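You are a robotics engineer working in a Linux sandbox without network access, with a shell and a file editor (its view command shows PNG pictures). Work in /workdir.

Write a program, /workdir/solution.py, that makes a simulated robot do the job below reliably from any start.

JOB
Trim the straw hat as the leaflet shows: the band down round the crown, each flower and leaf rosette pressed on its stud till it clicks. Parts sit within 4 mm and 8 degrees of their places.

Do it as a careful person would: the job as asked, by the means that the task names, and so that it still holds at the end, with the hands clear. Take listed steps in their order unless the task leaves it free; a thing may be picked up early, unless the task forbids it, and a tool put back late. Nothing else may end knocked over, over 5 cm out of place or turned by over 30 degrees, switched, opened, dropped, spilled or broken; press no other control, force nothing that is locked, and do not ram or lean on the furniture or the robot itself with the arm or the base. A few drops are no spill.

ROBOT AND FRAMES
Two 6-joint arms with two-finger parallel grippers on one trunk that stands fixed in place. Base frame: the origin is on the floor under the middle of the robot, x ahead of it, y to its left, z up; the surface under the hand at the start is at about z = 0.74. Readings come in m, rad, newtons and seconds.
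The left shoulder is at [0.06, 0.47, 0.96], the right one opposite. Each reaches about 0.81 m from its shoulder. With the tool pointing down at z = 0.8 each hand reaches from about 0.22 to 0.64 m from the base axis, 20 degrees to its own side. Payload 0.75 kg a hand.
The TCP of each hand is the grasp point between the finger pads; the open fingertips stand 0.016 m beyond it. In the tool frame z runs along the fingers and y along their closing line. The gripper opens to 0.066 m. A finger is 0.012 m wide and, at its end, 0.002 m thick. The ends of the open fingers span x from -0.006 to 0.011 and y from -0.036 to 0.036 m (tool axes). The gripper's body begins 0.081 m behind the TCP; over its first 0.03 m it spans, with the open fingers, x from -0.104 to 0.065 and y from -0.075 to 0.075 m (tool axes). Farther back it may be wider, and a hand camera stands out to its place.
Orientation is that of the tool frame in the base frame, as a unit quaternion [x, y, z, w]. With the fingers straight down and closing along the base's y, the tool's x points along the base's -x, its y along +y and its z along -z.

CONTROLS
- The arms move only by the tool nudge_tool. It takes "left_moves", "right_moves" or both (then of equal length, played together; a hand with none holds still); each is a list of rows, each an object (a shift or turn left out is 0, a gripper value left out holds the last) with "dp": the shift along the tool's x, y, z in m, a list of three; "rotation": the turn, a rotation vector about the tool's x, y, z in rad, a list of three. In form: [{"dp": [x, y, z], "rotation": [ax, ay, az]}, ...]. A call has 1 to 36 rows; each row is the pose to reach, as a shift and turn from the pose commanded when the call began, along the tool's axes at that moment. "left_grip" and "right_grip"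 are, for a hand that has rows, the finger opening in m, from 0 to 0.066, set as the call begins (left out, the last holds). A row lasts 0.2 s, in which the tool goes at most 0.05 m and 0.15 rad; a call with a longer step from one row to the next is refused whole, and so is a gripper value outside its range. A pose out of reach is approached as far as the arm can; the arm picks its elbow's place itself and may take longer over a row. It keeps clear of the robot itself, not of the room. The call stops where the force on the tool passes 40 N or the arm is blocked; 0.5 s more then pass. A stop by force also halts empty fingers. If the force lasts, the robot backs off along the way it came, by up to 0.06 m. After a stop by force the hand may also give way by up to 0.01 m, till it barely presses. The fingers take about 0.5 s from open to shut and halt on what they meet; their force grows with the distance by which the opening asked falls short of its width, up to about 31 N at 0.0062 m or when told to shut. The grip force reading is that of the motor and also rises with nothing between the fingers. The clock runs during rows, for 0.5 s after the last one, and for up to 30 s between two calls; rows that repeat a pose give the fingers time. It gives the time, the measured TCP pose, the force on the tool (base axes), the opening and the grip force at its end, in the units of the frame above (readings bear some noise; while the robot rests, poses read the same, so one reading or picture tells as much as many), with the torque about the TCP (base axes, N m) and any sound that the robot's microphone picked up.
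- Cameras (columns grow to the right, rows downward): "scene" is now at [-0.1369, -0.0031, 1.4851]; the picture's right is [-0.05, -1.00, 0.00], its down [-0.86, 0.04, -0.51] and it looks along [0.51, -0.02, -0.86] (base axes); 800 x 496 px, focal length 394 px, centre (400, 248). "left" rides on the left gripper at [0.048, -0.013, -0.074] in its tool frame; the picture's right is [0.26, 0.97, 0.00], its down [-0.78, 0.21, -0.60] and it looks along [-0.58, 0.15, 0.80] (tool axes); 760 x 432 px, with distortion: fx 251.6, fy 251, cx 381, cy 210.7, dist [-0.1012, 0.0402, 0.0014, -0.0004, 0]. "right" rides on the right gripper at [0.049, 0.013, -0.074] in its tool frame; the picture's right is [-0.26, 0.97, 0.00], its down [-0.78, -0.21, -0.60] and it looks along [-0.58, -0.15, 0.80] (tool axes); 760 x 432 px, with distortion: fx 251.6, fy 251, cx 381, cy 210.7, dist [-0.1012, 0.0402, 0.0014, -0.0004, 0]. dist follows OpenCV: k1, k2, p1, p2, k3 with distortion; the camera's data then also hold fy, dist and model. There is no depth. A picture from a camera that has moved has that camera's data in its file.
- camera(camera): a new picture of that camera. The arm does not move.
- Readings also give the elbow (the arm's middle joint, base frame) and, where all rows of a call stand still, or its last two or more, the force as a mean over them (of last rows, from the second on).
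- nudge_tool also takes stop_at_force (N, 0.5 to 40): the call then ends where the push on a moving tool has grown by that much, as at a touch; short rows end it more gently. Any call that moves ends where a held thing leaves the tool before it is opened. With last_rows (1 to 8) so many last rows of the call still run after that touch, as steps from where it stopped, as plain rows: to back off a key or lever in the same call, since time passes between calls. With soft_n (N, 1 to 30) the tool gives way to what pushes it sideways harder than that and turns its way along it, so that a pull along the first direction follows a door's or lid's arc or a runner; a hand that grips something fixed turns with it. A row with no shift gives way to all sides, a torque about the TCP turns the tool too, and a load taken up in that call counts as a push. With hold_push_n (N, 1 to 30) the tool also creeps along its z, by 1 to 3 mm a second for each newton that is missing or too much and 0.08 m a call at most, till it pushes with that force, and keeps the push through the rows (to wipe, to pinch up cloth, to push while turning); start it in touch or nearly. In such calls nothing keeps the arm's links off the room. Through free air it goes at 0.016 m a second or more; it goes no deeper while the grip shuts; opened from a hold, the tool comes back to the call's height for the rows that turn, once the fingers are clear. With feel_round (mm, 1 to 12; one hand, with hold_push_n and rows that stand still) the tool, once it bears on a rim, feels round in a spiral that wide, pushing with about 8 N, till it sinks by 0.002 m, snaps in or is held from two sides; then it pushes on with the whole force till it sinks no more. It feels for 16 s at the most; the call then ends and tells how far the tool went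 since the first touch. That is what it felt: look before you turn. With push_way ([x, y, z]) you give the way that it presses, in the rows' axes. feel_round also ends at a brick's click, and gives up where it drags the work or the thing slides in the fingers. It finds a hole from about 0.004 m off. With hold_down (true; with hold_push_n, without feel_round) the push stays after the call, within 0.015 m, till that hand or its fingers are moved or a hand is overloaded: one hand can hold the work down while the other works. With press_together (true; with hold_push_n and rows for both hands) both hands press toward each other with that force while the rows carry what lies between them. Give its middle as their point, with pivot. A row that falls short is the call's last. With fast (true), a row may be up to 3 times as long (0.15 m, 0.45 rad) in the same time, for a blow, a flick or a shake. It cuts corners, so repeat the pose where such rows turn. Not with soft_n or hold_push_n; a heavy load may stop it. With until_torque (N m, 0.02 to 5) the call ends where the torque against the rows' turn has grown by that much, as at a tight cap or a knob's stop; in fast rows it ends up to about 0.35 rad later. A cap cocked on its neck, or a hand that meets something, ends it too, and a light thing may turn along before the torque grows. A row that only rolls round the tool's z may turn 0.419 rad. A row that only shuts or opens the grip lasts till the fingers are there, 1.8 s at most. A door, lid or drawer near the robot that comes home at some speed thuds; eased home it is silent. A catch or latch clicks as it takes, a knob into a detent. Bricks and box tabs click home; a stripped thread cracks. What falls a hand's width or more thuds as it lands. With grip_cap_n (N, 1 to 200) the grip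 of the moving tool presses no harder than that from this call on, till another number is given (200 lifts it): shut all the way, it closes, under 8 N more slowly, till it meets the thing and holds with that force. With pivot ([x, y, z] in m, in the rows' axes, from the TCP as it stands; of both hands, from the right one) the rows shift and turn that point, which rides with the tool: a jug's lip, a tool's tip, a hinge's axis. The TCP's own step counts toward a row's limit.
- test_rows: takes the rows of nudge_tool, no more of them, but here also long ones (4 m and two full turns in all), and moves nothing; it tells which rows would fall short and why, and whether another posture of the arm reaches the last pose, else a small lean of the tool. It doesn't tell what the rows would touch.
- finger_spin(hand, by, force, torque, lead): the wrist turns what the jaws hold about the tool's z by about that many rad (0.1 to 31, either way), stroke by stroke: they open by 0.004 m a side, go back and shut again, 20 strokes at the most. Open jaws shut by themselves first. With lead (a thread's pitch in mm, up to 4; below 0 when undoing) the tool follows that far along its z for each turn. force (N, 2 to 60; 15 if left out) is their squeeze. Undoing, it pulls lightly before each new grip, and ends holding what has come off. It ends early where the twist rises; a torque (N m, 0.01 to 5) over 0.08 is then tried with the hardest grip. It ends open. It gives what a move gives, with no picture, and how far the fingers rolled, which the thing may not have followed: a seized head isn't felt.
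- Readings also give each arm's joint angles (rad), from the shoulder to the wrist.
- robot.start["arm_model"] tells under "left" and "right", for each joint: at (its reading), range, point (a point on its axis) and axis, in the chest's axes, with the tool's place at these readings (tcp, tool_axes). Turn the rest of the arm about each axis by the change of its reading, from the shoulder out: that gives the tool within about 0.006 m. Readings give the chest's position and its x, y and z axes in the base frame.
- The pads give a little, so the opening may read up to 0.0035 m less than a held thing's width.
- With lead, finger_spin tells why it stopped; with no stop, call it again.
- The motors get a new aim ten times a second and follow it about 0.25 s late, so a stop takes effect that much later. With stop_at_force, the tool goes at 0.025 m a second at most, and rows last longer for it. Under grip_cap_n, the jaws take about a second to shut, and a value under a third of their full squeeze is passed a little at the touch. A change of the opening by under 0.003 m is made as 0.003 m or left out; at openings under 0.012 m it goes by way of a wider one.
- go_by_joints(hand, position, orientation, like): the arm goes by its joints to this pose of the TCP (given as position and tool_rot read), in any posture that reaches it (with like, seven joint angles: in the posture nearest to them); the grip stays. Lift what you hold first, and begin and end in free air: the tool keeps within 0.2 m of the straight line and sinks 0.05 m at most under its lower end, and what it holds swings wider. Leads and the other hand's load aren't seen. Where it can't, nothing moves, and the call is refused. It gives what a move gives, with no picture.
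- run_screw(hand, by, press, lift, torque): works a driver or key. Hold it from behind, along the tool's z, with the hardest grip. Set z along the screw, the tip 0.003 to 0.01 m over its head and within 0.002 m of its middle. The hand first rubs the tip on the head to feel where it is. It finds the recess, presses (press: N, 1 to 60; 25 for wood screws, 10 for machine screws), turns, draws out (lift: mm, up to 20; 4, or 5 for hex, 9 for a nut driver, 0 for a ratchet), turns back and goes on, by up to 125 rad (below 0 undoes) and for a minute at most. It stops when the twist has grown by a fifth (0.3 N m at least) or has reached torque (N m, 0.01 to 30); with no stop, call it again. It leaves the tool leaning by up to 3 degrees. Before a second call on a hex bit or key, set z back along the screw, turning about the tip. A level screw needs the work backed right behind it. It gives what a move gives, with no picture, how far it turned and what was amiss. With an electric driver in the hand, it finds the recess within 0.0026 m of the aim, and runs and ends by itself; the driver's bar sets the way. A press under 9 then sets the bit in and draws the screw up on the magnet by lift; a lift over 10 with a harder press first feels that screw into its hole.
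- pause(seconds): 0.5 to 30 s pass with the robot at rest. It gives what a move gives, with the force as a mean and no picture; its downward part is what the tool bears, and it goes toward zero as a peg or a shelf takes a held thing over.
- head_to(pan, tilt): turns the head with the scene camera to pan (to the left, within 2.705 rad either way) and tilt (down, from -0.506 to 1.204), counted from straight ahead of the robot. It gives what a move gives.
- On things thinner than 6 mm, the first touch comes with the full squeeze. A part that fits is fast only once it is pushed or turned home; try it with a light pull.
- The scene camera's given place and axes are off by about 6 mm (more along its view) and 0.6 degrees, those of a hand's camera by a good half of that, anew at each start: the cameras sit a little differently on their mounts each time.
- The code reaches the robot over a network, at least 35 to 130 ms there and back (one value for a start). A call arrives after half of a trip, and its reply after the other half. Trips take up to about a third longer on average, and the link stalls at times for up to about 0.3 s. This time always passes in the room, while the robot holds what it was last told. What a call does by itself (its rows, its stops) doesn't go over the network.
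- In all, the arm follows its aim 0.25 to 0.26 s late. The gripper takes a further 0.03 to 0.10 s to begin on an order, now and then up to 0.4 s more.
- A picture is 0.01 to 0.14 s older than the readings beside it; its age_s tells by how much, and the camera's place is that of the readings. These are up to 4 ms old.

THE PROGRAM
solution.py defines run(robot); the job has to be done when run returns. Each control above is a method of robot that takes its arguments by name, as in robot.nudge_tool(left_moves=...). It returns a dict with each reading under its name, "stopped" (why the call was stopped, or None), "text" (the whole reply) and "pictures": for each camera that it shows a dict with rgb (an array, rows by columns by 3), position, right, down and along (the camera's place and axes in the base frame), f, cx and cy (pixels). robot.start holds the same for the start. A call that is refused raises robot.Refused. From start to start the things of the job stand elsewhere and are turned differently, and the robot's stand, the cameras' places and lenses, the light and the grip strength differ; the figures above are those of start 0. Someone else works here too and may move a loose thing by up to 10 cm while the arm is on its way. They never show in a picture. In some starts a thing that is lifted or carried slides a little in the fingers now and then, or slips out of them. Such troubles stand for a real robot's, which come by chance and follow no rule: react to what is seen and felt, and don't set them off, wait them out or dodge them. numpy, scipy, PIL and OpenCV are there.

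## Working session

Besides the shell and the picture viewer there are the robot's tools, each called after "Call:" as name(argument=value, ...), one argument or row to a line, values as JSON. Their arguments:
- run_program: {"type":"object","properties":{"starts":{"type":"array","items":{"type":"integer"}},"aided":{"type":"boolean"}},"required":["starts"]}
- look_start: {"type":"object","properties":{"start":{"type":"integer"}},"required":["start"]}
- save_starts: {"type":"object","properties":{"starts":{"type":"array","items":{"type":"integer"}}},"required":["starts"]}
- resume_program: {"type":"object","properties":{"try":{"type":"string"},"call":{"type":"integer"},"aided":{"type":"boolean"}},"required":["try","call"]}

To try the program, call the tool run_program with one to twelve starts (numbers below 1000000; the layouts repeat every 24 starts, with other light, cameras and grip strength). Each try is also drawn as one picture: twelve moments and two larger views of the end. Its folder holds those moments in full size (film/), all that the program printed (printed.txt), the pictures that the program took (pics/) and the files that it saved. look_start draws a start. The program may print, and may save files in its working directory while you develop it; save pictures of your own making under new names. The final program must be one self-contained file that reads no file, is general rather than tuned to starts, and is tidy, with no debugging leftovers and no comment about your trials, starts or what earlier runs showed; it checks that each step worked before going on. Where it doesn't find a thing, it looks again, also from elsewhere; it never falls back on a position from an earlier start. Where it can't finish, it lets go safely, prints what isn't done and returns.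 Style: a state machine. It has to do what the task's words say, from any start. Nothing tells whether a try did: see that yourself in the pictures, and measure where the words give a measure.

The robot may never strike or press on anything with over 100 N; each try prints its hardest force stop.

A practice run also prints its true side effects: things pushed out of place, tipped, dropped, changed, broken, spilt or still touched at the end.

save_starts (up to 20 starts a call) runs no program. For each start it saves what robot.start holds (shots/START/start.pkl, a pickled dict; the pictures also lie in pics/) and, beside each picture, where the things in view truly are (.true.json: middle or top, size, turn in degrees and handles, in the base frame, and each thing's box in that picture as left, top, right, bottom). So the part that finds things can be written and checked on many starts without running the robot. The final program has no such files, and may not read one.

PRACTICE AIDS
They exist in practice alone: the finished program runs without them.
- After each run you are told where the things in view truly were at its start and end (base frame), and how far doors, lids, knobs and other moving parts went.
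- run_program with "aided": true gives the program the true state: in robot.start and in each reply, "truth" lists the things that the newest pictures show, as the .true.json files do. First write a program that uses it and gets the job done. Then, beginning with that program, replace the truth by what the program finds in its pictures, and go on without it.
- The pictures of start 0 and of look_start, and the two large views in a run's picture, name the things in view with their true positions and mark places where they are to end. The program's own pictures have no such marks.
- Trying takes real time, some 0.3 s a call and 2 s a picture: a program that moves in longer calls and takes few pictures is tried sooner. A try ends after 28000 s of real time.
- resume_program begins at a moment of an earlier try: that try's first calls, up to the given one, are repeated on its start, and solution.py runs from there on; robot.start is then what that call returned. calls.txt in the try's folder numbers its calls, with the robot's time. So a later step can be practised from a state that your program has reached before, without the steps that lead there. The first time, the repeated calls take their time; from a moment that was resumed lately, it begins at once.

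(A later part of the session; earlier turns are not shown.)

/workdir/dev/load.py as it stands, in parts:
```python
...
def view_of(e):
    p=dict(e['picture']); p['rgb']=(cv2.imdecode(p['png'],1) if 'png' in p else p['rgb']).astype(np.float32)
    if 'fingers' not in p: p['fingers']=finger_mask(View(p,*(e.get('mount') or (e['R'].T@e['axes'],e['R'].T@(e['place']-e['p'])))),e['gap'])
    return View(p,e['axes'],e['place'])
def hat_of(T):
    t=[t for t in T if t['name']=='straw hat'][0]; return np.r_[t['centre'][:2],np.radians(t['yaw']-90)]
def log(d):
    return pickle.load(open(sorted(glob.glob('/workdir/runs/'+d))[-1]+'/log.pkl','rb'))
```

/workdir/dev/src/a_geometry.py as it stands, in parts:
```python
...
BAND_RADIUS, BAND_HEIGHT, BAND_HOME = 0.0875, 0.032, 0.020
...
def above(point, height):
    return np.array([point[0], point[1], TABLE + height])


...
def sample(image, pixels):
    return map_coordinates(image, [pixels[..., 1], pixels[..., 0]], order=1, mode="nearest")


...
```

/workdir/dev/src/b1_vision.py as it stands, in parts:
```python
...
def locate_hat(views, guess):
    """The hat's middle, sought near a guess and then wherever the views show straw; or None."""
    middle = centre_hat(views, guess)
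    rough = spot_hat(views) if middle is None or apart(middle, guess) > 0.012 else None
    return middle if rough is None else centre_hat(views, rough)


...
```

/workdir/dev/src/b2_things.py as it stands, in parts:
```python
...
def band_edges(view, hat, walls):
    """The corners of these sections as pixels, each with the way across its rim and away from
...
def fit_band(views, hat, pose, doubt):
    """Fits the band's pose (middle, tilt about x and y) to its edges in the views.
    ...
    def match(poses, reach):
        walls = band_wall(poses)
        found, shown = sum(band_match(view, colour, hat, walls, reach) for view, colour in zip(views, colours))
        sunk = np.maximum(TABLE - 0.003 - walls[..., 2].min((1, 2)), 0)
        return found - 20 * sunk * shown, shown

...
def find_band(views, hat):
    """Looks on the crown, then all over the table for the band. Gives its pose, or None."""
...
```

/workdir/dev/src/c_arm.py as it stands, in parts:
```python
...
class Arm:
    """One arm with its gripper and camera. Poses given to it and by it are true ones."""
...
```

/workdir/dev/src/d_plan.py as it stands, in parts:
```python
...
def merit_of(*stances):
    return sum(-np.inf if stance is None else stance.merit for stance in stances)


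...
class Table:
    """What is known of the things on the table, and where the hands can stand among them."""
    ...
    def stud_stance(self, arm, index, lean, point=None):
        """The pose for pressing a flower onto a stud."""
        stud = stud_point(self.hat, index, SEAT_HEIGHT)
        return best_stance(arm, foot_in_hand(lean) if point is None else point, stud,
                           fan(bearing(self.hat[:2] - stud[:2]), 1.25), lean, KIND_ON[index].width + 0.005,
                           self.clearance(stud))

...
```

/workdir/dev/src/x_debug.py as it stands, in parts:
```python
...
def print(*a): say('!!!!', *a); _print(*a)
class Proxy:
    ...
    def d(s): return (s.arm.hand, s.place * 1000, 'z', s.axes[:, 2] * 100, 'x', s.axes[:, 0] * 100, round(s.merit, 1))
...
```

```bash
cd /workdir/dev; sed -n 301,570p src/f_job.py; cat load.py show.py ed.py brief.py
```

```text
        drift = np.zeros(3)
        for _ in range(12):
            views = [arm.look()] + ([] if lookout is None else [helper.look()])
            self.follow_hat(views)
            band = self.held_band(views)
            rim, offset = rim_height(band), (band[:3] - above(table.hat, 0.0)) * [1, 1, 0]
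            if rim < CROWN_SHOULDER - 0.002:
                arm.grip(0.012, 5)
                self.origin = None
                arm.rise()
                return self.check_band
            place, axes = arm.pose()
            level = expm(-np.r_[band[3:], 0.0])
            place, axes = above(table.hat, BAND_HEIGHT / 2) + level @ (place - band[:3]), level @ axes
            if rim > CROWN_HEIGHT - 0.003:
                ready = (np.linalg.norm(offset) < 0.0025 and np.linalg.norm(band[3:]) < 0.04
                         and rim < CROWN_HEIGHT + 0.022)
                height = CROWN_SHOULDER + 0.005 if ready else CROWN_HEIGHT + 0.012
            else:
                if rim < CROWN_SHOULDER + 0.002:
                    drift = np.clip(drift + 0.6 * offset, -0.002, 0.002)
                place = place - drift
                arm.settle(place + (CROWN_SHOULDER + 0.005) * UP, axes, 0.0008)
                fingertip = (place + axes @ FINGERTIP)[2] - TABLE - 0.005 * np.sin(self.band_lean)
                height = max(CROWN_SHOULDER - 0.009, CROWN_HEIGHT + 0.002 - fingertip)
            arm.move(place + (height + 0.0015) * UP, axes, step=0.005)
            arm.settle(place + height * UP, axes)
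        raise Trouble("the band does not go over the crown")

    def check_band(self):
        views = self.hat_pictures(2)
        self.follow_hat(views)
        self.note_band(views)
        return self.choose

    def push_band(self):
        stance = best_of(self.table.rim_stance(arm, self.band) for arm in self.arms)
        require(stance is not None, "the band's rim is out of reach")
        arm, rim = self.use(stance.arm), stance.place + stance.axes @ FINGERTIP
        arm.travel(stance.place + 0.03 * UP, stance.axes, grip=0.0)
        arm.move(stance.place + 0.01 * UP, stance.axes, step=0.005)
        arm.touch_down(FINGERTIP, rim, min(rim[2] - TABLE - BRIM_HEIGHT - BAND_HEIGHT, 0.03))
        arm.press(FINGERTIP, 8)
        arm.relax()
        arm.move(stance.place - 0.03 * stance.axes[:, 2], stance.axes, step=0.01)
        return self.check_band

    # ---- states: turning the hat

    def turn_hat(self):
        table = self.table
        stroke = table.best_stroke(self.arms, self.open_studs())
        if stroke is None:
            self.tries["turn"] += 100
            return self.choose
        arm, stud, path = stroke
        hover = table.pin_stance(arm, table.hat, stud, 0.03)
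        self.use(arm).travel(above(hover.place, TRAVEL_HEIGHT), hover.axes, grip=0.024)
        self.follow_hat([arm.look()])
        arm.move(hover.place, hover.axes)
        pin = stud_point(table.hat, stud)
        seen = find_stud(arm.look(), pin, 0.012)
        require(seen is not None, "the stud to pull on is not there")
        grasp = table.pin_stance(arm, table.hat + np.r_[(seen - pin)[:2], 0.0], stud, 0.0065)
        require(grasp is not None and arm.move(grasp.place + 0.003 * UP, grasp.axes, step=0.004),
                "the stud to pull on is out of reach")
        arm.settle(grasp.place, grasp.axes, 0.001)
        arm.grip(0.0, 8)
        if arm.gap > 0.002:
            stances = [table.pin_stance(arm, hat, stud, 0.0085) for hat in path]
            arm.follow([(stance.place, stance.axes) for stance in stances if stance is not None])
            table.hat = towed(table.hat, stud, (arm.locate(FINGERTIP) - seen) * [1, 1, 0])[-1]
        arm.grip(0.024)
        self.read_hat(2)
        return self.choose

    # ---- states: a flower

    def fetch_flower(self):
        table, (_, arm, flower, lean, _) = self.table, self.move
        kind, opening = flower.kind, flower.kind.width + 0.018
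        self.use(arm)
        for _ in range(3):
            stance = table.flower_stance(arm, kind, flower.spot, lean)
            require(stance is not None, f"there is no room to take the {kind.name}")
            arm.travel(stance.place + 0.048 * UP, stance.axes, grip=opening)
            view = arm.look()
            near = table.find_again(flower, [view])
            if not near:
                return self.examine_flower if self.lie is None else self.choose
            shift, flower = near[0].spot - flower.spot, near[0]
            if np.linalg.norm(shift) < 0.01:
                break
        self.move = self.move._replace(flower=flower)
        lies = fit_flower([view], kind, flower.spot)
        if self.lie is None and all(lie.tilt for lie in lies if lie.score > lies[0].score - 0.07):
            return self.examine_flower
        self.take_up(stance.place + shift, stance.axes, opening)
        if arm.gap > 0.7 * kind.width:
            table.forget(flower.spot)
            arm.move(self.origin[0] + 0.06 * UP, stance.axes, step=0.012)
            if self.check_hold(arm.look()):
                return self.set_down if self.move.stud is None else self.seat_flower
            if self.lie is not None:
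                self.foot = foot_in_hand(lean)
                return self.set_down
            arm.move(self.origin[0] + 0.001 * UP, self.origin[1], step=0.006)
        self.let_go(opening)
        require(self.lie is None, f"the {kind.name} was not well in the fingers")
        return self.examine_flower

    def examine_flower(self):
        """Looks at the chosen flower from all sides, to tell whether it stands upright."""
        table, flower = self.table, self.move.flower
        views = self.pictures(self.arm, table.flower_views(self.arm, flower.spot))
        near = table.find_again(flower, views)
        if not near:
            return self.choose
        flower = min(near, key=lambda one: sum(np.linalg.norm(one.spot - other.spot) for other in near))
        self.move, self.lie = self.move._replace(flower=flower), fit_flower(views, flower.kind, flower.spot)[0]
        return self.right_flower if self.lie.tilt else self.fetch_flower

    def right_flower(self):
        """Takes a toppled flower up, tips it toward upright and sets it down on a free spot."""
        flower = self.move.flower
        plan = self.table.righting(self.arms, flower.kind, self.lie)
        require(plan is not None, f"there is no room to take the toppled {flower.kind.name}")
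        grasp, landing = plan.grasp, plan.landing
        arm = self.use(grasp.arm)
        arm.travel(grasp.place + 0.05 * UP, grasp.axes, grip=plan.opening)
        self.take_up(grasp.place, grasp.axes, plan.opening)
        self.origin = None
        self.table.forget(flower.spot)
        require(arm.gap > 0.01, f"the toppled {flower.kind.name} was missed")
        arm.travel(landing.place + 0.04 * UP, landing.axes)
        require(arm.gap > 0.01, f"the toppled {flower.kind.name} slipped out")
        self.land(landing, plan.lowest)
        return self.choose

    def set_down(self):
        """Stands the flower on the crown, from where either hand can take it anew."""
        arm = self.arm
        stance = self.table.crown_stance(arm, self.move.flower, self.move.lean, self.foot)
        require(stance is not None, "the crown is out of reach")
        arm.travel(stance.place + 0.04 * UP, stance.axes)
        view = arm.look()
        self.check_hold(view)
        self.follow_hat([view])
        self.land(stance, self.foot)
        return self.choose

    def seat_flower(self):
        arm, table, index = self.arm, self.table, self.move.stud
        stance = table.stud_stance(arm, index, self.move.lean, self.foot)
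        if stance is None:
            return self.set_down
        axes = stance.axes
        arm.travel(above(stance.place, TRAVEL_HEIGHT), axes)
        view = arm.look()
        self.check_hold(view)
        self.follow_hat([view])
        clicks = arm.clicks
        for aside in ((0, 0), (0, 0), (0.0015, 0), (-0.0015, 0), (0, 0.0015), (0, -0.0015)):
            stud = stud_point(table.hat, index)
            if arm.adrift:
                arm.travel(above(stud, 0.04) - axes @ self.foot, axes)
            for height in (0.026, 0.036):
                arm.move(above(stud, height + 0.005) - axes @ self.foot, axes, step=0.015)
                arm.move(above(stud, height) - axes @ self.foot, axes, step=0.002)
                view = arm.look()
                held, seen = self.check_hold(view), find_stud(view, stud, 0.008)
                if held and seen is not None:
                    break
            if not held:
                break
            require(seen is not None, "the stud is not where it was")
            table.hat[:2] += (seen - stud)[:2]
            arm.touch_down(self.foot, above(seen + axes @ np.r_[aside, 0.0], PIN_HEIGHT), 0.009)
            if arm.clicks > clicks or arm.locate(self.foot)[2] - TABLE < PIN_HEIGHT - 0.0025:
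                if arm.clicks == clicks:
                    arm.press(self.foot, 30)
                self.let_go()
                table.flowers.append(Flower(self.move.flower.kind, stud_point(table.hat, index, BRIM_HEIGHT), 1.0))
                if arm.clicks == clicks:
                    return self.press_top
                self.seated.add(index)
                return self.choose
        return self.set_down

    def press_top(self):
        """Presses a flower that stands on its stud home from above, with the fingers shut."""
        table, index = self.table, self.move.stud
        stance = best_of(table.top_stance(arm, index, lean) for arm in (self.arm, self.other(self.arm))
                         for lean in (0.0, 0.3))
        require(stance is not None, "the flower on the stud is out of reach")
        arm = self.use(stance.arm)
        arm.travel(stance.place + 0.05 * UP, stance.axes, grip=WIDE_OPEN)
        table.forget(stud_point(table.hat, index))
        table.note(arm.look())
        flower = table.flower_on(index)
        require(flower is not None and apart(flower.spot, stud_point(table.hat, index)) < 0.005,
                "the flower does not stand on its stud")
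        clicks = arm.clicks
        arm.grip(0.0)
        arm.move(stance.place + 0.012 * UP, stance.axes, step=0.008)
        arm.touch_down(FINGERTIP, stance.place + stance.axes @ FINGERTIP, 0.016)
        if arm.clicks == clicks:
            arm.press(FINGERTIP, 40)
        arm.relax()
        arm.move(stance.place + 0.04 * UP, stance.axes, step=0.01)
        require(arm.clicks > clicks, f"the {flower.kind.name} did not click")
        self.seated.add(index)
        return self.choose

    # ---- states: ending

    def inspect(self):
        """Looks the hat over; a stud that shows bare is taken up again."""
        views = self.read_hat(4)
        bare = {index for index in self.seated if self.table.flower_on(index) is None
                and any(stud_near(view, self.table.hat, stud_point(self.table.hat, index), 0.005) is not None
                        for view in views)}
        self.seated -= bare
        return self.survey if bare and self.may_try("inspection", 3) else self.finish

    def put_back(self):
        """Sets what is held down where it was taken from."""
        arm, (place, axes) = self.arm, self.origin
        if self.band_on:
            self.check_hold(arm.look())
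        else:
            self.held_band([arm.look()])
        self.origin = None
        arm.travel(place + 0.03 * UP, axes)
        arm.move(place + 0.001 * UP, axes, step=0.004)
        self.let_go()
        return self.recover

    def recover(self):
        if self.origin is not None and self.may_try(("put back", self.tries["survey"]), 1):
            return self.put_back
        for arm in self.arms:
            if arm.gap < 0.06:
                arm.relax()
                arm.grip(arm.gap + 0.012)
        self.origin = self.foot = None
        if not self.may_try(("recovery", self.band_on + len(self.seated)), 8):
            return self.finish
        if self.calibrated:
            return self.survey
        self.tries["survey"] += 1
        return self.prepare if self.may_try("calibration", 6) else self.finish

    def finish(self):
        for arm in self.arms:
            arm.park()

    def report(self):
        missing = ["the band"] * (not self.band_on) + [f"the {KIND_ON[stud].name} on stud {stud}" for stud in self.open_studs()]
        print("Not done: " + ", ".join(missing) if missing else "The hat is trimmed.")


def run(robot):
    Job(robot).run()
import sys,pickle,time,glob; sys.path.insert(0,'/workdir/dev')
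from mont import mont
import os
for f in sorted(glob.glob('/workdir/dev/src/[a-f]*.py')): exec(compile(open(f).read(),f,'exec'))
np.set_printoptions(precision=2,suppress=True,linewidth=200)
NAMES={'red hat rose':RED,'pink hat rose':PINK,'white blossom':WHITE,'blue anemone':BLUE,'leaf rosette':LEAF}
def view_of(e):
    p=dict(e['picture']); p['rgb']=(cv2.imdecode(p['png'],1) if 'png' in p else p['rgb']).astype(np.float32)
    if 'fingers' not in p: p['fingers']=finger_mask(View(p,*(e.get('mount') or (e['R'].T@e['axes'],e['R'].T@(e['place']-e['p'])))),e['gap'])
    return View(p,e['axes'],e['place'])
def hat_of(T):
    t=[t for t in T if t['name']=='straw hat'][0]; return np.r_[t['centre'][:2],np.radians(t['yaw']-90)]
def log(d):
    return pickle.load(open(sorted(glob.glob('/workdir/runs/'+d))[-1]+'/log.pkl','rb'))
from load import *
import argparse
a=argparse.ArgumentParser(); a.add_argument('d'); a.add_argument('ix',nargs='+',type=int); a.add_argument('-c',type=int,default=3); a.add_argument('-s',type=float,default=1); a.add_argument('--crop',default='200,60,560,400')
x=a.parse_args(); L=log(x.d)
mont([view_of(L[i]).rgb for i in x.ix],'/tmp/a.png',x.c,x.s,True,tuple(map(int,x.crop.split(','))) if x.crop!='0' else None,[f"{i} {L[i]['tag']}" for i in x.ix])
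def edit(name, *pairs):
    p='/workdir/dev/src/'+name; s=open(p).read()
    for old,new in zip(pairs[::2],pairs[1::2]):
        if isinstance(old,tuple):
            a=s.index(old[0]); b=s.index(old[1],a+1); s=s[:a]+new+s[b:]
        else:
            assert s.count(old)==1,(s.count(old),old); s=s.replace(old,new)
    open(p,'w').write(s)
import sys,re
for l in open(sys.argv[1]):
    if re.search(r'toppled|examine|right_flower|righting|   lie |!!!!|fetch_flower|False|none|survey|END',l):
        l=re.sub(r"Lie\(score=np.float\d+\(([-\d.]{5})[^)]*\), middle=array\(\[[^]]*\]\), tilt=([\d.]{3})\d*, toward=np.float64\(([-\d.]{3,5})[^)]*\)\)",r"\1 tilt \2 toward \3",l)
        l=re.sub(r"\{'name[^}]*'centre': (\[[^]]*\])[^}]*'tilt': (\d+)[^}]*\}",r"\1 \2",l)
        l=re.sub(r' +',' ',l); print(l[:190].rstrip())
```

```bash
cd /workdir/runs; ls; python - <<'E'
import re,glob,collections
C=collections.Counter()
for f in sorted(glob.glob('02[3-9]_*/out.txt')):
    cur=None
    for l in open(f):
        m=re.search(r'fetch_flower (\w+) (\w+) \w+ .*lean ([\d.]+) stud (\S+)',l)
        if m: cur=(m[2],m[3])
        m=re.match(r'\s+hold (none|\d+ (True|False))',l)
        if m and cur: C[cur+('ok' if m[2]=='True' else 'bad',)]+=1
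for k in sorted(C): print(k,C[k])
E
```

```text
003_start4
004_start4
005_start8
006_start13
006_start17
006_start8
007_start8
008_start8
009_start8
010_start8
011_start8
012_start8
013_start8
014_start8
015_start9
016_start0
017_start10
017_start11
017_start12
017_start13
017_start2
017_start20
017_start21
017_start9
018_start0
019_start0
020_start0
021_start0
021_start12
021_start2
021_start20
021_start21
021_start9
022_start0
022_start11
022_start12
022_start2
022_start21
022_start9
023_start21
024_start0
024_start13
025_start10
025_start11
025_start2
025_start21
025_start22
025_start5
026_start13
026_start21
026_start7
027_start0
027_start1
027_start3
027_start4
027_start6
027_start8
028_start110
028_start111
028_start112
028_start113
028_start114
028_start115
028_start119
028_start123
('blue', '0.42', 'ok') 120
('blue', '0.55', 'ok') 6
('leaf', '0.42', 'bad') 1
('leaf', '0.42', 'ok') 171
('pink', '0.32', 'bad') 1
('pink', '0.32', 'ok') 2
('pink', '0.42', 'bad') 1
('pink', '0.42', 'ok') 131
('red', '0.32', 'bad') 56
('red', '0.32', 'ok') 11
('red', '0.42', 'bad') 1
('red', '0.42', 'ok') 51
('white', '0.32', 'ok') 64
('white', '0.42', 'ok') 70
```

```bash
cd /workdir/runs; grep -n -A16 "lower_band" 02[78]_start110/out.txt | cut -c1-220 | head -40; sed -n 1,60p 028_start113/out.txt | cut -c1-200 | grep -n -A12 check_band | head -40
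```

```text
12:t=195 call=125 pic=24 lower_band
13-   held band 25 [412.  -34.8 866.3  -0.4  -0.7] hat [408.5 -36.1] ([0.416, -0.037, 0.867], 0)
14-   held band 27 [410.  -37.4 844.9   0.3  -0.2] hat [408.5 -35.8] ([0.415, -0.04, 0.845], 1)
15-   held band 29 [410.7 -37.7 822.2  -0.2   0.2] hat [408.1 -36. ] ([0.416, -0.039, 0.823], 0)
16-   held band 31 [409.9 -38.8 816.9  -0.5  -0.1] hat [408.7 -36.7] ([0.415, -0.041, 0.818], 0)
17-   held band 33 [411.  -38.3 817.6  -0.7  -0.3] hat [410.1 -36.9] ([0.416, -0.04, 0.819], 0)
18-   held band 35 [411.1 -37.3 816.9  -0.4  -0. ] hat [409.8 -35.6] ([0.416, -0.039, 0.818], 0)
19-   held band 37 [410.8 -35.4 817.1  -0.5  -0.1] hat [408.7 -33.7] ([0.416, -0.037, 0.818], 0)
20-   held band 39 [408.5 -33.9 816.9  -0.5  -0. ] hat [407.2 -31.4] ([0.414, -0.036, 0.818], 0)
21-   held band 41 [407.9 -31.8 817.1  -0.6  -0. ] hat [406.4 -29.8] ([0.413, -0.033, 0.818], 0)
22-   held band 43 [406.9 -30.7 817.5  -0.8  -0.3] hat [405.8 -28.4] ([0.412, -0.033, 0.819], 0)
23-   held band 45 [406.8 -28.9 817.7  -0.8  -0.3] hat [405.3 -27.4] ([0.412, -0.031, 0.819], 1)
24-   held band 47 [403.3 -26.8 812.4  -0.2  -0.3] hat [404.8 -26.7] ([0.41, -0.028, 0.813], 0)
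25-t=361 call=228 pic=48 check_band
26-   band True [404.6 -25.  761.1   0.9   0.8] ([0.41, -0.028, 0.76], 0)
27-t=400 call=249 pic=52 fetch_flower right red rose [ 444.7 -287.2  740. ] lean 0.32 stud 0 merit -1.0
28-   hold 53 True gap 0.0408 foot-nom [ 1.5 -0.5 -1.8] free [ 1.7 -0.6 -2.2] true (array([ 4.5,  0.6, -0.5]), 0)
29:t=422 call=277 pic=56 check_band
30-   band False [370.8 442.9 778.1 -11.3  -0.2] ([0.455, -0.039, 0.76], 0)
31-t=459 call=298 pic=60 fetch_band
32-!!!! fetch_band: the band is not where it was
33-t=475 call=304 pic=61 recover
34-t=475 call=304 pic=61 survey
35-   hat [458.2 -38.4] 177.6 true ([0.455, -0.039], 178.0)
36-   leaflet [740.  45.   3.] (0.7234999999999999, 0.05, 3.0) band [458.5 -38.9 760.9  -0.2  -0.2] [0.455, -0.039, 0.76]
37-   flowers 9 pin[617 283 740] lea[ 311 -269  740] red[ 348 -341  740] lea[ 456 -475  740] blu[ 358 -449  740] whi[ 496 -318  740] pin[ 415 -273  740] whi[ 594 -282  740] blu[580 171 740]
38-t=598 call=392 pic=81 fetch_flower right red rose [ 348.4 -341.2  740. ] lean 0.42 stud 0 merit -0.2
39-   hold 82 True gap 0.0411 foot-nom [-0.1 -0.2 -0.8] free [-0.1 -0.2 -0.8] true (array([-2.9, -3.4,  0.6]), 0)
40-t=626 call=402 pic=83 seat_flower
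41-   hold 83 True gap 0.0411 foot-nom [-0.1 -0.2 -0.8] free [ 0.1 -0.2 -1. ] true (array([-4. , -0.6, -0.3]), 0)
```

```bash
cd /workdir/runs/028_start110; ls; sed -n 150,175p calls.txt | cut -c1-260; for f in ../02[78]_*/out.txt; do echo $f $(grep -c "held band" $f); done
```

```text
calls.txt
film
film.png
log.pkl
out.txt
printed.txt
solution.py
150 236.3 s nudge_tool
151 238.9 s nudge_tool
152 240.0 s nudge_tool
153 240.1 s camera
154 240.3 s camera
155 243.7 s nudge_tool
156 246.7 s nudge_tool
157 248.5 s nudge_tool
158 250.2 s nudge_tool
159 252.4 s nudge_tool
160 253.6 s nudge_tool
161 253.7 s camera
162 253.8 s camera
163 257.2 s nudge_tool
164 259.6 s nudge_tool
165 261.2 s nudge_tool
166 262.9 s nudge_tool
167 265.1 s nudge_tool
168 266.1 s nudge_tool
169 266.1 s camera
170 266.3 s camera
171 269.7 s nudge_tool
172 272.7 s nudge_tool
173 275.2 s nudge_tool
174 276.8 s nudge_tool
175 278.4 s nudge_tool
../027_start0/out.txt 5
../027_start1/out.txt 5
../027_start3/out.txt 5
../027_start4/out.txt 6
../027_start6/out.txt 7
../027_start8/out.txt 5
../028_start110/out.txt 13
../028_start111/out.txt 5
../028_start112/out.txt 6
../028_start113/out.txt 8
../028_start114/out.txt 5
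../028_start115/out.txt 6
../028_start119/out.txt 5
../028_start123/out.txt 5
```

```bash
cd /workdir/dev; rm -f /tmp/a.png; python show.py 028_start113 56 57 58 59 -c 2 --crop 0; cat > m.py <<'E'
from load import *
L=log('028_start113')
V=[view_of(L[i]) for i in range(56,60)]
hat=L[60]['hat']; print(hat, L[56]['hat'], hat_of(L[56]['truth']))
print(locate_hat(V,L[56]['hat']))
for z in (0.06,BAND_HOME):
    print(fit_band(V,hat,np.r_[above(hat,z),0,0],[0.01,0.01,0.01,0.12,0.12]))
    print(fit_band(V,hat,np.r_[above(hat,z),0,0],[0.002,0.002,0.002,0.02,0.02]))
print(find_band(V,hat))
E
python m.py; sed -n 1,30p ../runs/028_start113/out.txt | cut -c1-200
```

```text
[ 0.46 -0.04  3.1 ] [ 0.46 -0.04  3.1 ] [ 0.46 -0.04 -3.18]
[ 0.46 -0.04]
(np.float64(0.3835044464847045), array([ 0.46, -0.04,  0.76, -0.  ,  0.01]))
(np.float64(0.0944727478790275), None)
(np.float64(0.38349260003375474), array([ 0.46, -0.04,  0.76, -0.  ,  0.01]))
(np.float64(0.3836796982630865), array([ 0.46, -0.04,  0.76, -0.  ,  0.01]))
[ 0.37  0.44  0.78 -0.2  -0.01]
t=0 call=0 pic=0 prepare
t=21 call=15 pic=0 calibrate_arms
   cal 0 2 [549.8 -90. ]
!!!! calibrate_arms: the hat has moved between its pictures
t=85 call=67 pic=12 recover
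t=85 call=67 pic=12 prepare
t=105 call=80 pic=12 calibrate_arms
   cal 10 10 [549.3 -85.6]
   cal 11 11 [549.4 -85.7]
   cal 12 12 [549.3 -85.6]
   cal 12 12 [548.  -85.9]
   hat [548.  -85.9] 179.4 true ([0.545, -0.086], 179.0)
   leaflet [740.  50.   3.] (0.7234999999999999, 0.05, 3.0) band [472.2 356.1 755.    0.7   0.1] [0.469, 0.354, 0.756]
   flowers 9 pin[616 284 740] blu[581 169 740] lea[ 311 -269  740] red[ 349 -342  740] lea[ 456 -475  740] blu[ 359 -450  740] pin[ 415 -273  740] whi[ 496 -318  740] whi[ 594 -282  740]
t=252 call=184 pic=34 fetch_band
t=252 call=184 pic=34 turn_hat
   stroke ('right', -1, array([461.7, -35.5, 179.6]))
   hat [460.6 -41.1] 177.6 true ([0.457, -0.041], 178.0)
t=340 call=223 pic=40 fetch_band
   held band 41 [470.  359.3 860.5   0.3  -1.7] hat [460.6 -41.1] ([0.466, 0.359, 0.862], 0)
t=357 call=232 pic=42 lower_band
   held band 43 [462.  -37.3 869.   -0.6  -0.7] hat [459.8 -40.7] ([0.459, -0.038, 0.87], 0)
   held band 45 [457.3 -38.7 843.8   0.2   0.2] hat [460.3 -40.5] ([0.455, -0.039, 0.844], 1)
   held band 47 [458.4 -38.5 843.6   0.3   0.3] hat [460.2 -40.5] ([0.456, -0.039, 0.844], 1)
   held band 49 [457.8 -39.1 843.7   0.4   0.3] hat [460.  -40.5] ([0.455, -0.04, 0.844], 1)
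   held band 51 [458.2 -39.7 843.5  -0.   -0. ] hat [459.9 -40.8] ([0.456, -0.04, 0.844], 1)
   held band 53 [458.3 -40.3 821.9  -0.1   0.5] hat [459.3 -40.8] ([0.456, -0.041, 0.823], 1)
   held band 55 [457.9 -39.4 813.1   0.2   0.2] hat [456.8 -38.2] ([0.455, -0.04, 0.814], 1)
t=422 call=277 pic=56 check_band
   band False [370.8 442.9 778.1 -11.3  -0.2] ([0.455, -0.039, 0.76], 0)
```

View /tmp/a.png

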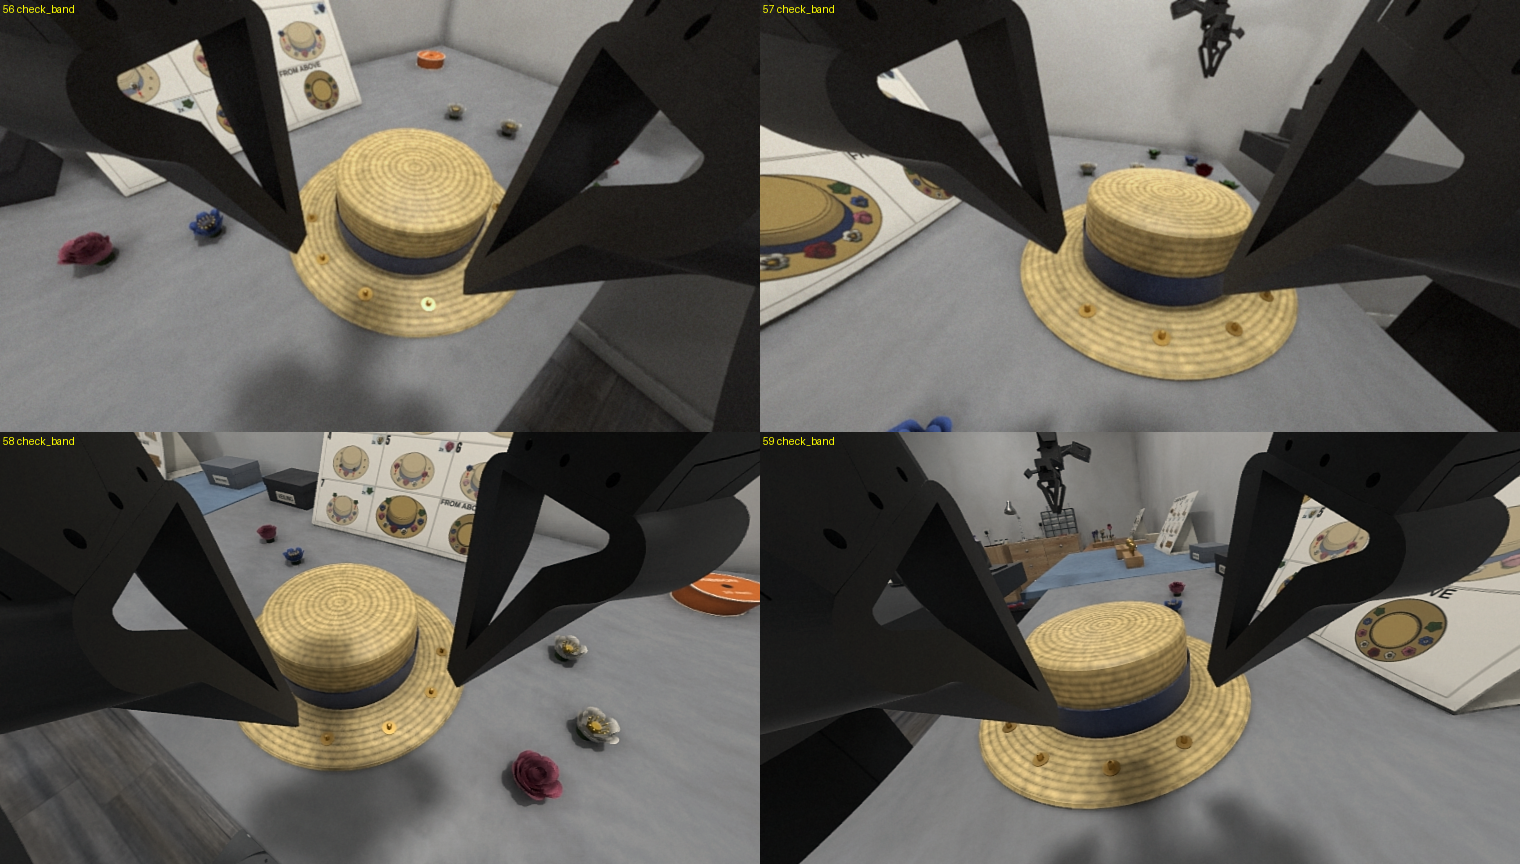

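```bash
cd /workdir/dev; cat > m.py <<'E'
from load import *
import os
def variant(extra):
    def band_match(view, colours, hat, walls, reach):
        blue, light = colours
        pixels, across, width, shown = band_edges(view, hat, walls)
        outer, inner, deep = (pixels[shown] - np.minimum(depth, width[shown] / 2)[:, None] * across[shown] for depth in (-reach, reach, reach+extra))
        match = np.zeros(shown.shape)
        match[shown] = (np.tanh(np.maximum(sample(light, outer) - sample(light, inner), 0) / 0.3) * (0.3 + 0.7 * sample(blue, deep)))
        return np.array([match.sum((1, 2)), shown.sum((1, 2))])
    return band_match
for d in sorted(glob.glob('/workdir/runs/02[78]_*')):
    L=log(os.path.basename(d))
    ix=[i for i,e in enumerate(L) if e['tag']=='check_band'][:4]
    cal=[i for i,e in enumerate(L) if e['tag']=='calibrate_arms'][-12:]
    hat=L[ix[-1]+1]['hat']; V=[view_of(L[i]) for i in ix]
    out=[]
    for extra in (0,4):
        band_match=variant(extra)
        out+=[[round(float(fit_band(V,hat,np.r_[above(hat,z),0,0],[0.01,0.01,0.01,0.12,0.12])[0]),2) for z in (0.06,0.02)]]
        h0=L[cal[-1]+1]['hat']; V0=[view_of(L[i]) for i in cal[::2]]
        out+=[[round(float(fit_band(V0,h0,np.r_[above(h0,z),0,0],[0.01,0.01,0.01,0.12,0.12])[0]),2) for z in (0.06,0.02)]]
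    print(d[-12:],out,flush=True)
E
python m.py
```

```text
s/027_start0 [[0.37, 0.37], [0.05, -0.05], [0.37, 0.37], [0.05, -0.05]]
s/027_start1 [[0.48, 0.48], [0.08, 0.08], [0.48, 0.48], [0.08, 0.08]]
s/027_start3 [[0.4, 0.4], [0.07, 0.09], [0.4, 0.4], [0.07, 0.09]]
s/027_start4 [[0.36, 0.36], [0.09, -0.02], [0.36, 0.36], [0.09, -0.02]]
s/027_start6 [[0.4, 0.4], [0.1, 0.1], [0.4, 0.4], [0.1, 0.1]]
s/027_start8 [[0.4, 0.4], [0.06, 0.08], [0.4, 0.4], [0.06, 0.08]]
028_start110 [[0.42, 0.42], [0.08, 0.02], [0.42, 0.42], [0.08, 0.02]]
028_start111 [[0.42, 0.42], [0.12, 0.12], [0.42, 0.42], [0.12, 0.12]]
028_start112 [[0.41, 0.41], [0.1, 0.1], [0.41, 0.41], [0.1, 0.1]]
028_start113 [[0.38, 0.38], [0.1, 0.1], [0.38, 0.38], [0.1, 0.1]]
028_start114 [[0.36, 0.36], [0.06, 0.08], [0.36, 0.36], [0.06, 0.08]]
028_start115 [[0.37, 0.37], [0.09, 0.08], [0.37, 0.37], [0.09, 0.08]]
028_start119 [[0.44, 0.44], [0.08, 0.03], [0.44, 0.44], [0.08, 0.03]]
028_start123 [[0.35, 0.35], [0.06, 0.09], [0.35, 0.35], [0.06, 0.09]]
```

```bash
cd /workdir/dev; sed -i 's/        band_match=variant(extra)/        import load; load.band_match=variant(extra)/; s/for extra in (0,4)/for extra in (3,6)/' m.py; python m.py
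```

```text
s/027_start0 [[0.62, 0.62], [0.05, -0.05], [0.61, 0.61], [0.05, -0.05]]
s/027_start1 [[0.64, 0.64], [0.07, 0.08], [0.64, 0.64], [0.08, 0.08]]
s/027_start3 [[0.53, 0.53], [0.07, 0.09], [0.52, 0.52], [0.07, 0.09]]
s/027_start4 [[0.51, 0.51], [0.09, -0.02], [0.5, 0.5], [0.09, -0.02]]
s/027_start6 [[0.6, 0.6], [0.1, 0.1], [0.6, 0.6], [0.1, 0.1]]
s/027_start8 [[0.61, 0.61], [0.06, 0.08], [0.6, 0.6], [0.07, 0.08]]
028_start110 [[0.6, 0.6], [0.08, 0.02], [0.6, 0.6], [0.08, 0.02]]
028_start111 [[0.66, 0.66], [0.11, 0.12], [0.66, 0.66], [0.12, 0.12]]
028_start112 [[0.57, 0.57], [0.1, 0.1], [0.57, 0.57], [0.09, 0.1]]
028_start113 [[0.55, 0.55], [0.1, 0.1], [0.55, 0.55], [0.09, 0.1]]
028_start114 [[0.61, 0.61], [0.06, 0.08], [0.61, 0.61], [0.06, 0.08]]
028_start115 [[0.57, 0.57], [0.08, 0.08], [0.56, 0.57], [0.08, 0.08]]
028_start119 [[0.65, 0.65], [0.08, 0.03], [0.65, 0.65], [0.08, 0.03]]
028_start123 [[0.56, 0.56], [0.06, 0.09], [0.56, 0.56], [0.06, 0.09]]
```

```bash
cd /workdir/dev; cat top.py | head -30; grep -n "   hat\|fetch_flower\|leaflet" ../runs/028_start115/out.txt | head -8 | cut -c1-200; grep -h "red rose" ../runs/02[5-8]_*/out.txt | grep "lean 0.32" | cut -c1-140 | head -30
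```

```text
from load import *
SETS=[]
for d,sets in (('024_start0',[(24,30),(32,38),(40,46),(48,54),(56,61),(63,69),(71,77)]),('024_start13',[(24,30),(32,38),(40,46),(48,53),(55,60),(62,67),(69,75)])):
    L=log(d)
    for a,b in sets:
        es=[e for e in L[a:b] if e['tag']=='toppled']
        t=min([t for t in es[0]['truth'] if t['name'] in NAMES],key=lambda t:apart(t['centre'],es[0]['p']))
        c=np.array(t['centre'])+np.r_[es[0]['hat'][:2]-hat_of(L[0]['truth'])[:2],0]
        SETS.append(dict(kind=NAMES[t['name']],tilt=t['tilt'],c=c,views=[view_of(e) for e in es],hat=es[0]['hat'],name=f'{d}:{a}'))
7:   hat [411.7 -38.6] 180.1 true ([0.413, -0.038], 180.0)
8:   leaflet [625.   80.   -4.5] (0.6154999999999999, 0.07, -4.0) band [363.6 365.  753.5   0.9  -1.1] [0.366, 0.364, 0.756]
20:t=304 call=183 pic=38 fetch_flower right red rose [ 371.8 -255.7  740. ] lean 0.32 stud 0 merit -0.4
24:t=386 call=222 pic=45 fetch_flower right red rose [ 371.5 -256.5  740. ] lean 0.32 stud 0 merit -0.4
29:t=431 call=247 pic=48 fetch_flower left red rose [369.8 -38.7 816. ] lean 0.32 stud 0 merit 6.8
33:t=510 call=287 pic=55 fetch_flower left red rose [368.6 -40.9 816. ] lean 0.32 stud 0 merit 6.8
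38:t=555 call=314 pic=58 fetch_flower right red rose [415.  -77.9 816. ] lean 0.32 stud 0 merit 6.8
42:t=624 call=350 pic=65 fetch_flower right red rose [415.3 -78.  816. ] lean 0.32 stud 0 merit 6.8
t=575 call=327 pic=59 fetch_flower right red rose [ 347.3 -274.9  740. ] lean 0.32 stud 0 merit -0.4
t=686 call=378 pic=65 fetch_flower right red rose [ 483.2 -300.6  740. ] lean 0.32 stud 0 merit -0.4
t=278 call=169 pic=36 fetch_flower right red rose [ 314.2 -249.8  740. ] lean 0.32 stud 0 merit -0.4
t=400 call=249 pic=52 fetch_flower right red rose [ 444.7 -287.2  740. ] lean 0.32 stud 0 merit -1.0
t=289 call=176 pic=36 fetch_flower right red rose [ 344.7 -351.4  740. ] lean 0.32 stud 0 merit -0.5
t=304 call=183 pic=38 fetch_flower right red rose [ 371.8 -255.7  740. ] lean 0.32 stud 0 merit -0.4
t=386 call=222 pic=45 fetch_flower right red rose [ 371.5 -256.5  740. ] lean 0.32 stud 0 merit -0.4
t=431 call=247 pic=48 fetch_flower left red rose [369.8 -38.7 816. ] lean 0.32 stud 0 merit 6.8
t=510 call=287 pic=55 fetch_flower left red rose [368.6 -40.9 816. ] lean 0.32 stud 0 merit 6.8
t=555 call=314 pic=58 fetch_flower right red rose [415.  -77.9 816. ] lean 0.32 stud 0 merit 6.8
t=624 call=350 pic=65 fetch_flower right red rose [415.3 -78.  816. ] lean 0.32 stud 0 merit 6.8
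t=667 call=375 pic=68 fetch_flower right red rose [419.  -78.5 816. ] lean 0.32 stud 0 merit 6.8
t=727 call=410 pic=75 fetch_flower right red rose [422.1 -79.9 816. ] lean 0.32 stud 0 merit 6.8
t=771 call=436 pic=78 fetch_flower right red rose [415.2 -77.5 816. ] lean 0.32 stud 0 merit 6.8
t=832 call=471 pic=85 fetch_flower right red rose [417.  -76.8 816. ] lean 0.32 stud 0 merit 6.8
t=883 call=502 pic=88 fetch_flower right red rose [417.4 -78.2 816. ] lean 0.32 stud 0 merit 6.8
t=942 call=536 pic=95 fetch_flower right red rose [419.6 -81.2 816. ] lean 0.32 stud 0 merit 6.8
t=987 call=562 pic=98 fetch_flower right red rose [416.9 -76.  816. ] lean 0.32 stud 0 merit 6.8
t=1045 call=595 pic=105 fetch_flower right red rose [418.1 -77.4 816. ] lean 0.32 stud 0 merit 6.8
t=1090 call=622 pic=108 fetch_flower right red rose [415.6 -78.1 816. ] lean 0.32 stud 0 merit 6.8
t=1149 call=656 pic=115 fetch_flower right red rose [417.3 -78.4 816. ] lean 0.32 stud 0 merit 6.8
t=1203 call=688 pic=118 fetch_flower right red rose [416.9 -78.8 816. ] lean 0.32 stud 0 merit 6.8
t=1261 call=721 pic=125 fetch_flower right red rose [418.1 -78.3 816. ] lean 0.32 stud 0 merit 6.8
t=1306 call=747 pic=128 fetch_flower right red rose [416.8 -76.9 816. ] lean 0.32 stud 0 merit 6.8
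t=1364 call=780 pic=135 fetch_flower right red rose [416.5 -77.3 816. ] lean 0.32 stud 0 merit 6.8
t=1410 call=808 pic=138 fetch_flower right red rose [417.8 -77.  816. ] lean 0.32 stud 0 merit 6.8
t=1469 call=842 pic=145 fetch_flower right red rose [418.  -78.4 816. ] lean 0.32 stud 0 merit 6.8
t=1515 call=869 pic=148 fetch_flower right red rose [415.3 -76.7 816. ] lean 0.32 stud 0 merit 6.8
t=1575 call=904 pic=155 fetch_flower right red rose [415.4 -78.3 816. ] lean 0.32 stud 0 merit 6.8
t=1622 call=931 pic=158 fetch_flower right red rose [417.  -77.5 816. ] lean 0.32 stud 0 merit 6.8
```

```bash
cd /workdir/dev; ls ../shots | head -30 | tr '\n' ' '; cat > m.py <<'E'
from load import *
class R: pass
r=R(); r.start=pickle.load(open('/workdir/shots/0/start.pkl','rb'))
arms=[Arm(r,'left'),Arm(r,'right')]
T=Table()
for x in (0.36,0.38,0.39,0.40,0.41,0.42,0.44,0.46,0.5,0.54):
  for y in (-0.1,-0.04,0.03):
    T.hat=np.array([x,y,np.pi])
    print(x,y,[[round(max(merit_of(T.stud_stance(a,s,l)) for a in arms),1) for l in (0.32,0.37,0.42,0.55)] for s in (0,1,-1,2)])
E
python m.py | sed 's/np.float64//g'
```

```text
0 1 10 11 12 13 14 15 16 17 18 19 2 20 21 22 23 3 4 5 6 7 8 9 0.36 -0.1 [[-inf, -inf, -inf, -inf], [-inf, -inf, -inf, -inf], [-inf, -inf, -inf, -inf], [(-0.7), (-0.7), (-0.5), (-0.4)]]
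0.36 -0.04 [[-inf, -inf, -inf, -inf], [-inf, -inf, -inf, -inf], [-inf, -inf, -inf, -inf], [(-0.6), (-0.7), (-0.5), (-0.4)]]
0.36 0.03 [[-inf, -inf, -inf, -inf], [-inf, -inf, -inf, -inf], [-inf, -inf, -inf, -inf], [(-0.4), (-0.5), (-0.4), (-0.5)]]
0.38 -0.1 [[-inf, -inf, -inf, -inf], [-inf, (-3.2), -inf, (-2.5)], [-inf, (-2.3), -inf, (-2.4)], [(-0.6), (-0.6), (-0.4), (-0.3)]]
0.38 -0.04 [[-inf, -inf, -inf, -inf], [-inf, (-3.0), -inf, (-2.6)], [-inf, (-2.5), -inf, (-2.6)], [(-0.5), (-0.6), (-0.4), (-0.4)]]
0.38 0.03 [[-inf, -inf, -inf, -inf], [-inf, (-2.6), -inf, (-2.7)], [-inf, (-2.9), -inf, (-2.6)], [(-0.3), (-0.4), (-0.4), (-0.4)]]
0.39 -0.1 [[-inf, -inf, -inf, -inf], [(-0.8), (-1.7), (-2.7), (-1.5)], [(-0.6), (-1.5), (-1.9), (-0.9)], [(-0.5), (-0.5), (-0.4), (-0.3)]]
0.39 -0.04 [[-inf, -inf, -inf, -inf], [(-0.6), (-1.5), (-2.6), (-1.7)], [(-0.6), (-1.6), (-2.2), (-1.8)], [(-0.4), (-0.5), (-0.4), (-0.4)]]
0.39 0.03 [[-inf, -inf, -inf, -inf], [(-0.6), (-1.5), (-2.3), (-1.8)], [(-0.6), (-1.6), (-2.6), (-1.7)], [(-0.3), (-0.4), (-0.4), (-0.4)]]
0.4 -0.1 [[(-2.0), -inf, -inf, -inf], [(-0.3), (-0.3), (-0.3), (-1.4)], [(0.0), (0.0), (-0.2), (-0.5)], [(-0.5), (-0.5), (-0.4), (-0.3)]]
0.4 -0.04 [[(-2.0), -inf, -inf, -inf], [(-0.2), (-0.2), (-0.2), (-1.7)], [(0.0), (0.0), (-0.2), (-1.7)], [(-0.4), (-0.5), (-0.4), (-0.3)]]
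0.4 0.03 [[(-2.0), -inf, -inf, -inf], [(0.0), (0.0), (-0.2), (-1.7)], [(-0.2), (-0.2), (-0.2), (-1.7)], [(-0.3), (-0.3), (-0.3), (-0.4)]]
0.41 -0.1 [[(-0.0), (-0.4), (-1.3), -inf], [(-0.3), (-0.3), (-0.3), (-0.3)], [(0.0), (0.0), (0.0), (-0.2)], [(-0.4), (-0.5), (-0.4), (-0.3)]]
0.41 -0.04 [[(0.0), (-0.4), (-1.2), -inf], [(-0.2), (-0.2), (-0.2), (-0.2)], [(0.0), (0.0), (0.0), (-0.2)], [(-0.4), (-0.4), (-0.3), (-0.3)]]
0.41 0.03 [[(0.0), (-0.4), (-1.2), -inf], [(0.0), (0.0), (0.0), (-0.2)], [(-0.2), (-0.2), (-0.2), (-0.2)], [(-0.3), (-0.3), (-0.3), (-0.3)]]
0.42 -0.1 [[(-0.0), (-0.0), (-0.0), (-0.7)], [(-0.3), (-0.3), (-0.3), (-0.2)], [(0.0), (0.0), (0.0), (0.0)], [(-0.4), (-0.4), (-0.3), (-0.3)]]
0.42 -0.04 [[(0.0), (0.0), (0.0), (-0.7)], [(-0.2), (-0.2), (-0.2), (-0.2)], [(0.0), (0.0), (0.0), (0.0)], [(-0.3), (-0.4), (-0.3), (-0.3)]]
0.42 0.03 [[(0.0), (0.0), (0.0), (-0.7)], [(0.0), (0.0), (0.0), (0.0)], [(-0.2), (-0.2), (-0.2), (-0.2)], [(-0.2), (-0.3), (-0.3), (-0.3)]]
0.44 -0.1 [[(-0.0), (-0.0), (-0.0), (-0.0)], [(-0.3), (-0.3), (-0.3), (-0.2)], [(0.0), (0.0), (0.0), (0.0)], [(-0.3), (-0.3), (-0.3), (-0.3)]]
0.44 -0.04 [[(0.0), (0.0), (0.0), (0.0)], [(-0.2), (-0.2), (-0.2), (-0.2)], [(0.0), (0.0), (0.0), (0.0)], [(-0.3), (-0.3), (-0.3), (-0.3)]]
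0.44 0.03 [[(0.0), (0.0), (0.0), (0.0)], [(0.0), (0.0), (-0.0), (-0.0)], [(-0.2), (-0.2), (-0.2), (-0.2)], [(-0.2), (-0.2), (-0.3), (-0.3)]]
0.46 -0.1 [[(-0.0), (-0.0), (-0.0), (-0.0)], [(-0.3), (-0.3), (-0.3), (-0.3)], [(0.0), (0.0), (0.0), (0.0)], [(-0.3), (-0.3), (-0.3), (-0.3)]]
0.46 -0.04 [[(0.0), (0.0), (0.0), (0.0)], [(-0.2), (-0.2), (-0.2), (-0.2)], [(0.0), (0.0), (0.0), (-0.0)], [(-0.2), (-0.3), (-0.3), (-0.3)]]
0.46 0.03 [[(0.0), (0.0), (0.0), (0.0)], [(-0.0), (-0.0), (-0.0), (-0.0)], [(-0.2), (-0.2), (-0.2), (-0.2)], [(-0.1), (-0.2), (-0.2), (-0.3)]]
0.5 -0.1 [[(-0.0), (-0.0), (-0.0), (-0.0)], [(-0.3), (-0.3), (-0.3), (-0.3)], [(0.0), (0.0), (0.0), (0.0)], [(-0.2), (-0.2), (-0.2), (-0.2)]]
0.5 -0.04 [[(0.0), (0.0), (0.0), (0.0)], [(-0.1), (-0.2), (-0.2), (-0.2)], [(-0.0), (-0.0), (-0.1), (-0.1)], [(-0.2), (-0.2), (-0.2), (-0.2)]]
0.5 0.03 [[(0.0), (0.0), (0.0), (0.0)], [(-0.0), (-0.0), (-0.1), (-0.1)], [(-0.1), (-0.2), (-0.2), (-0.2)], [(-0.0), (-0.1), (-0.2), (-0.2)]]
0.54 -0.1 [[(0.0), (-0.0), (-0.0), (-0.0)], [(-0.2), (-0.3), (-0.3), (-0.3)], [(0.0), (0.0), (0.0), (0.0)], [(-0.1), (-0.1), (-0.2), (-0.2)]]
0.54 -0.04 [[(0.0), (0.0), (0.0), (0.0)], [(-0.1), (-0.1), (-0.2), (-0.2)], [(0.0), (-0.0), (-0.0), (-0.1)], [(-0.0), (-0.1), (-0.1), (-0.2)]]
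0.54 0.03 [[(0.0), (0.0), (0.0), (0.0)], [(0.0), (-0.0), (-0.0), (-0.1)], [(-0.1), (-0.2), (-0.2), (-0.2)], [(0.0), (-0.0), (-0.1), (-0.2)]]
```

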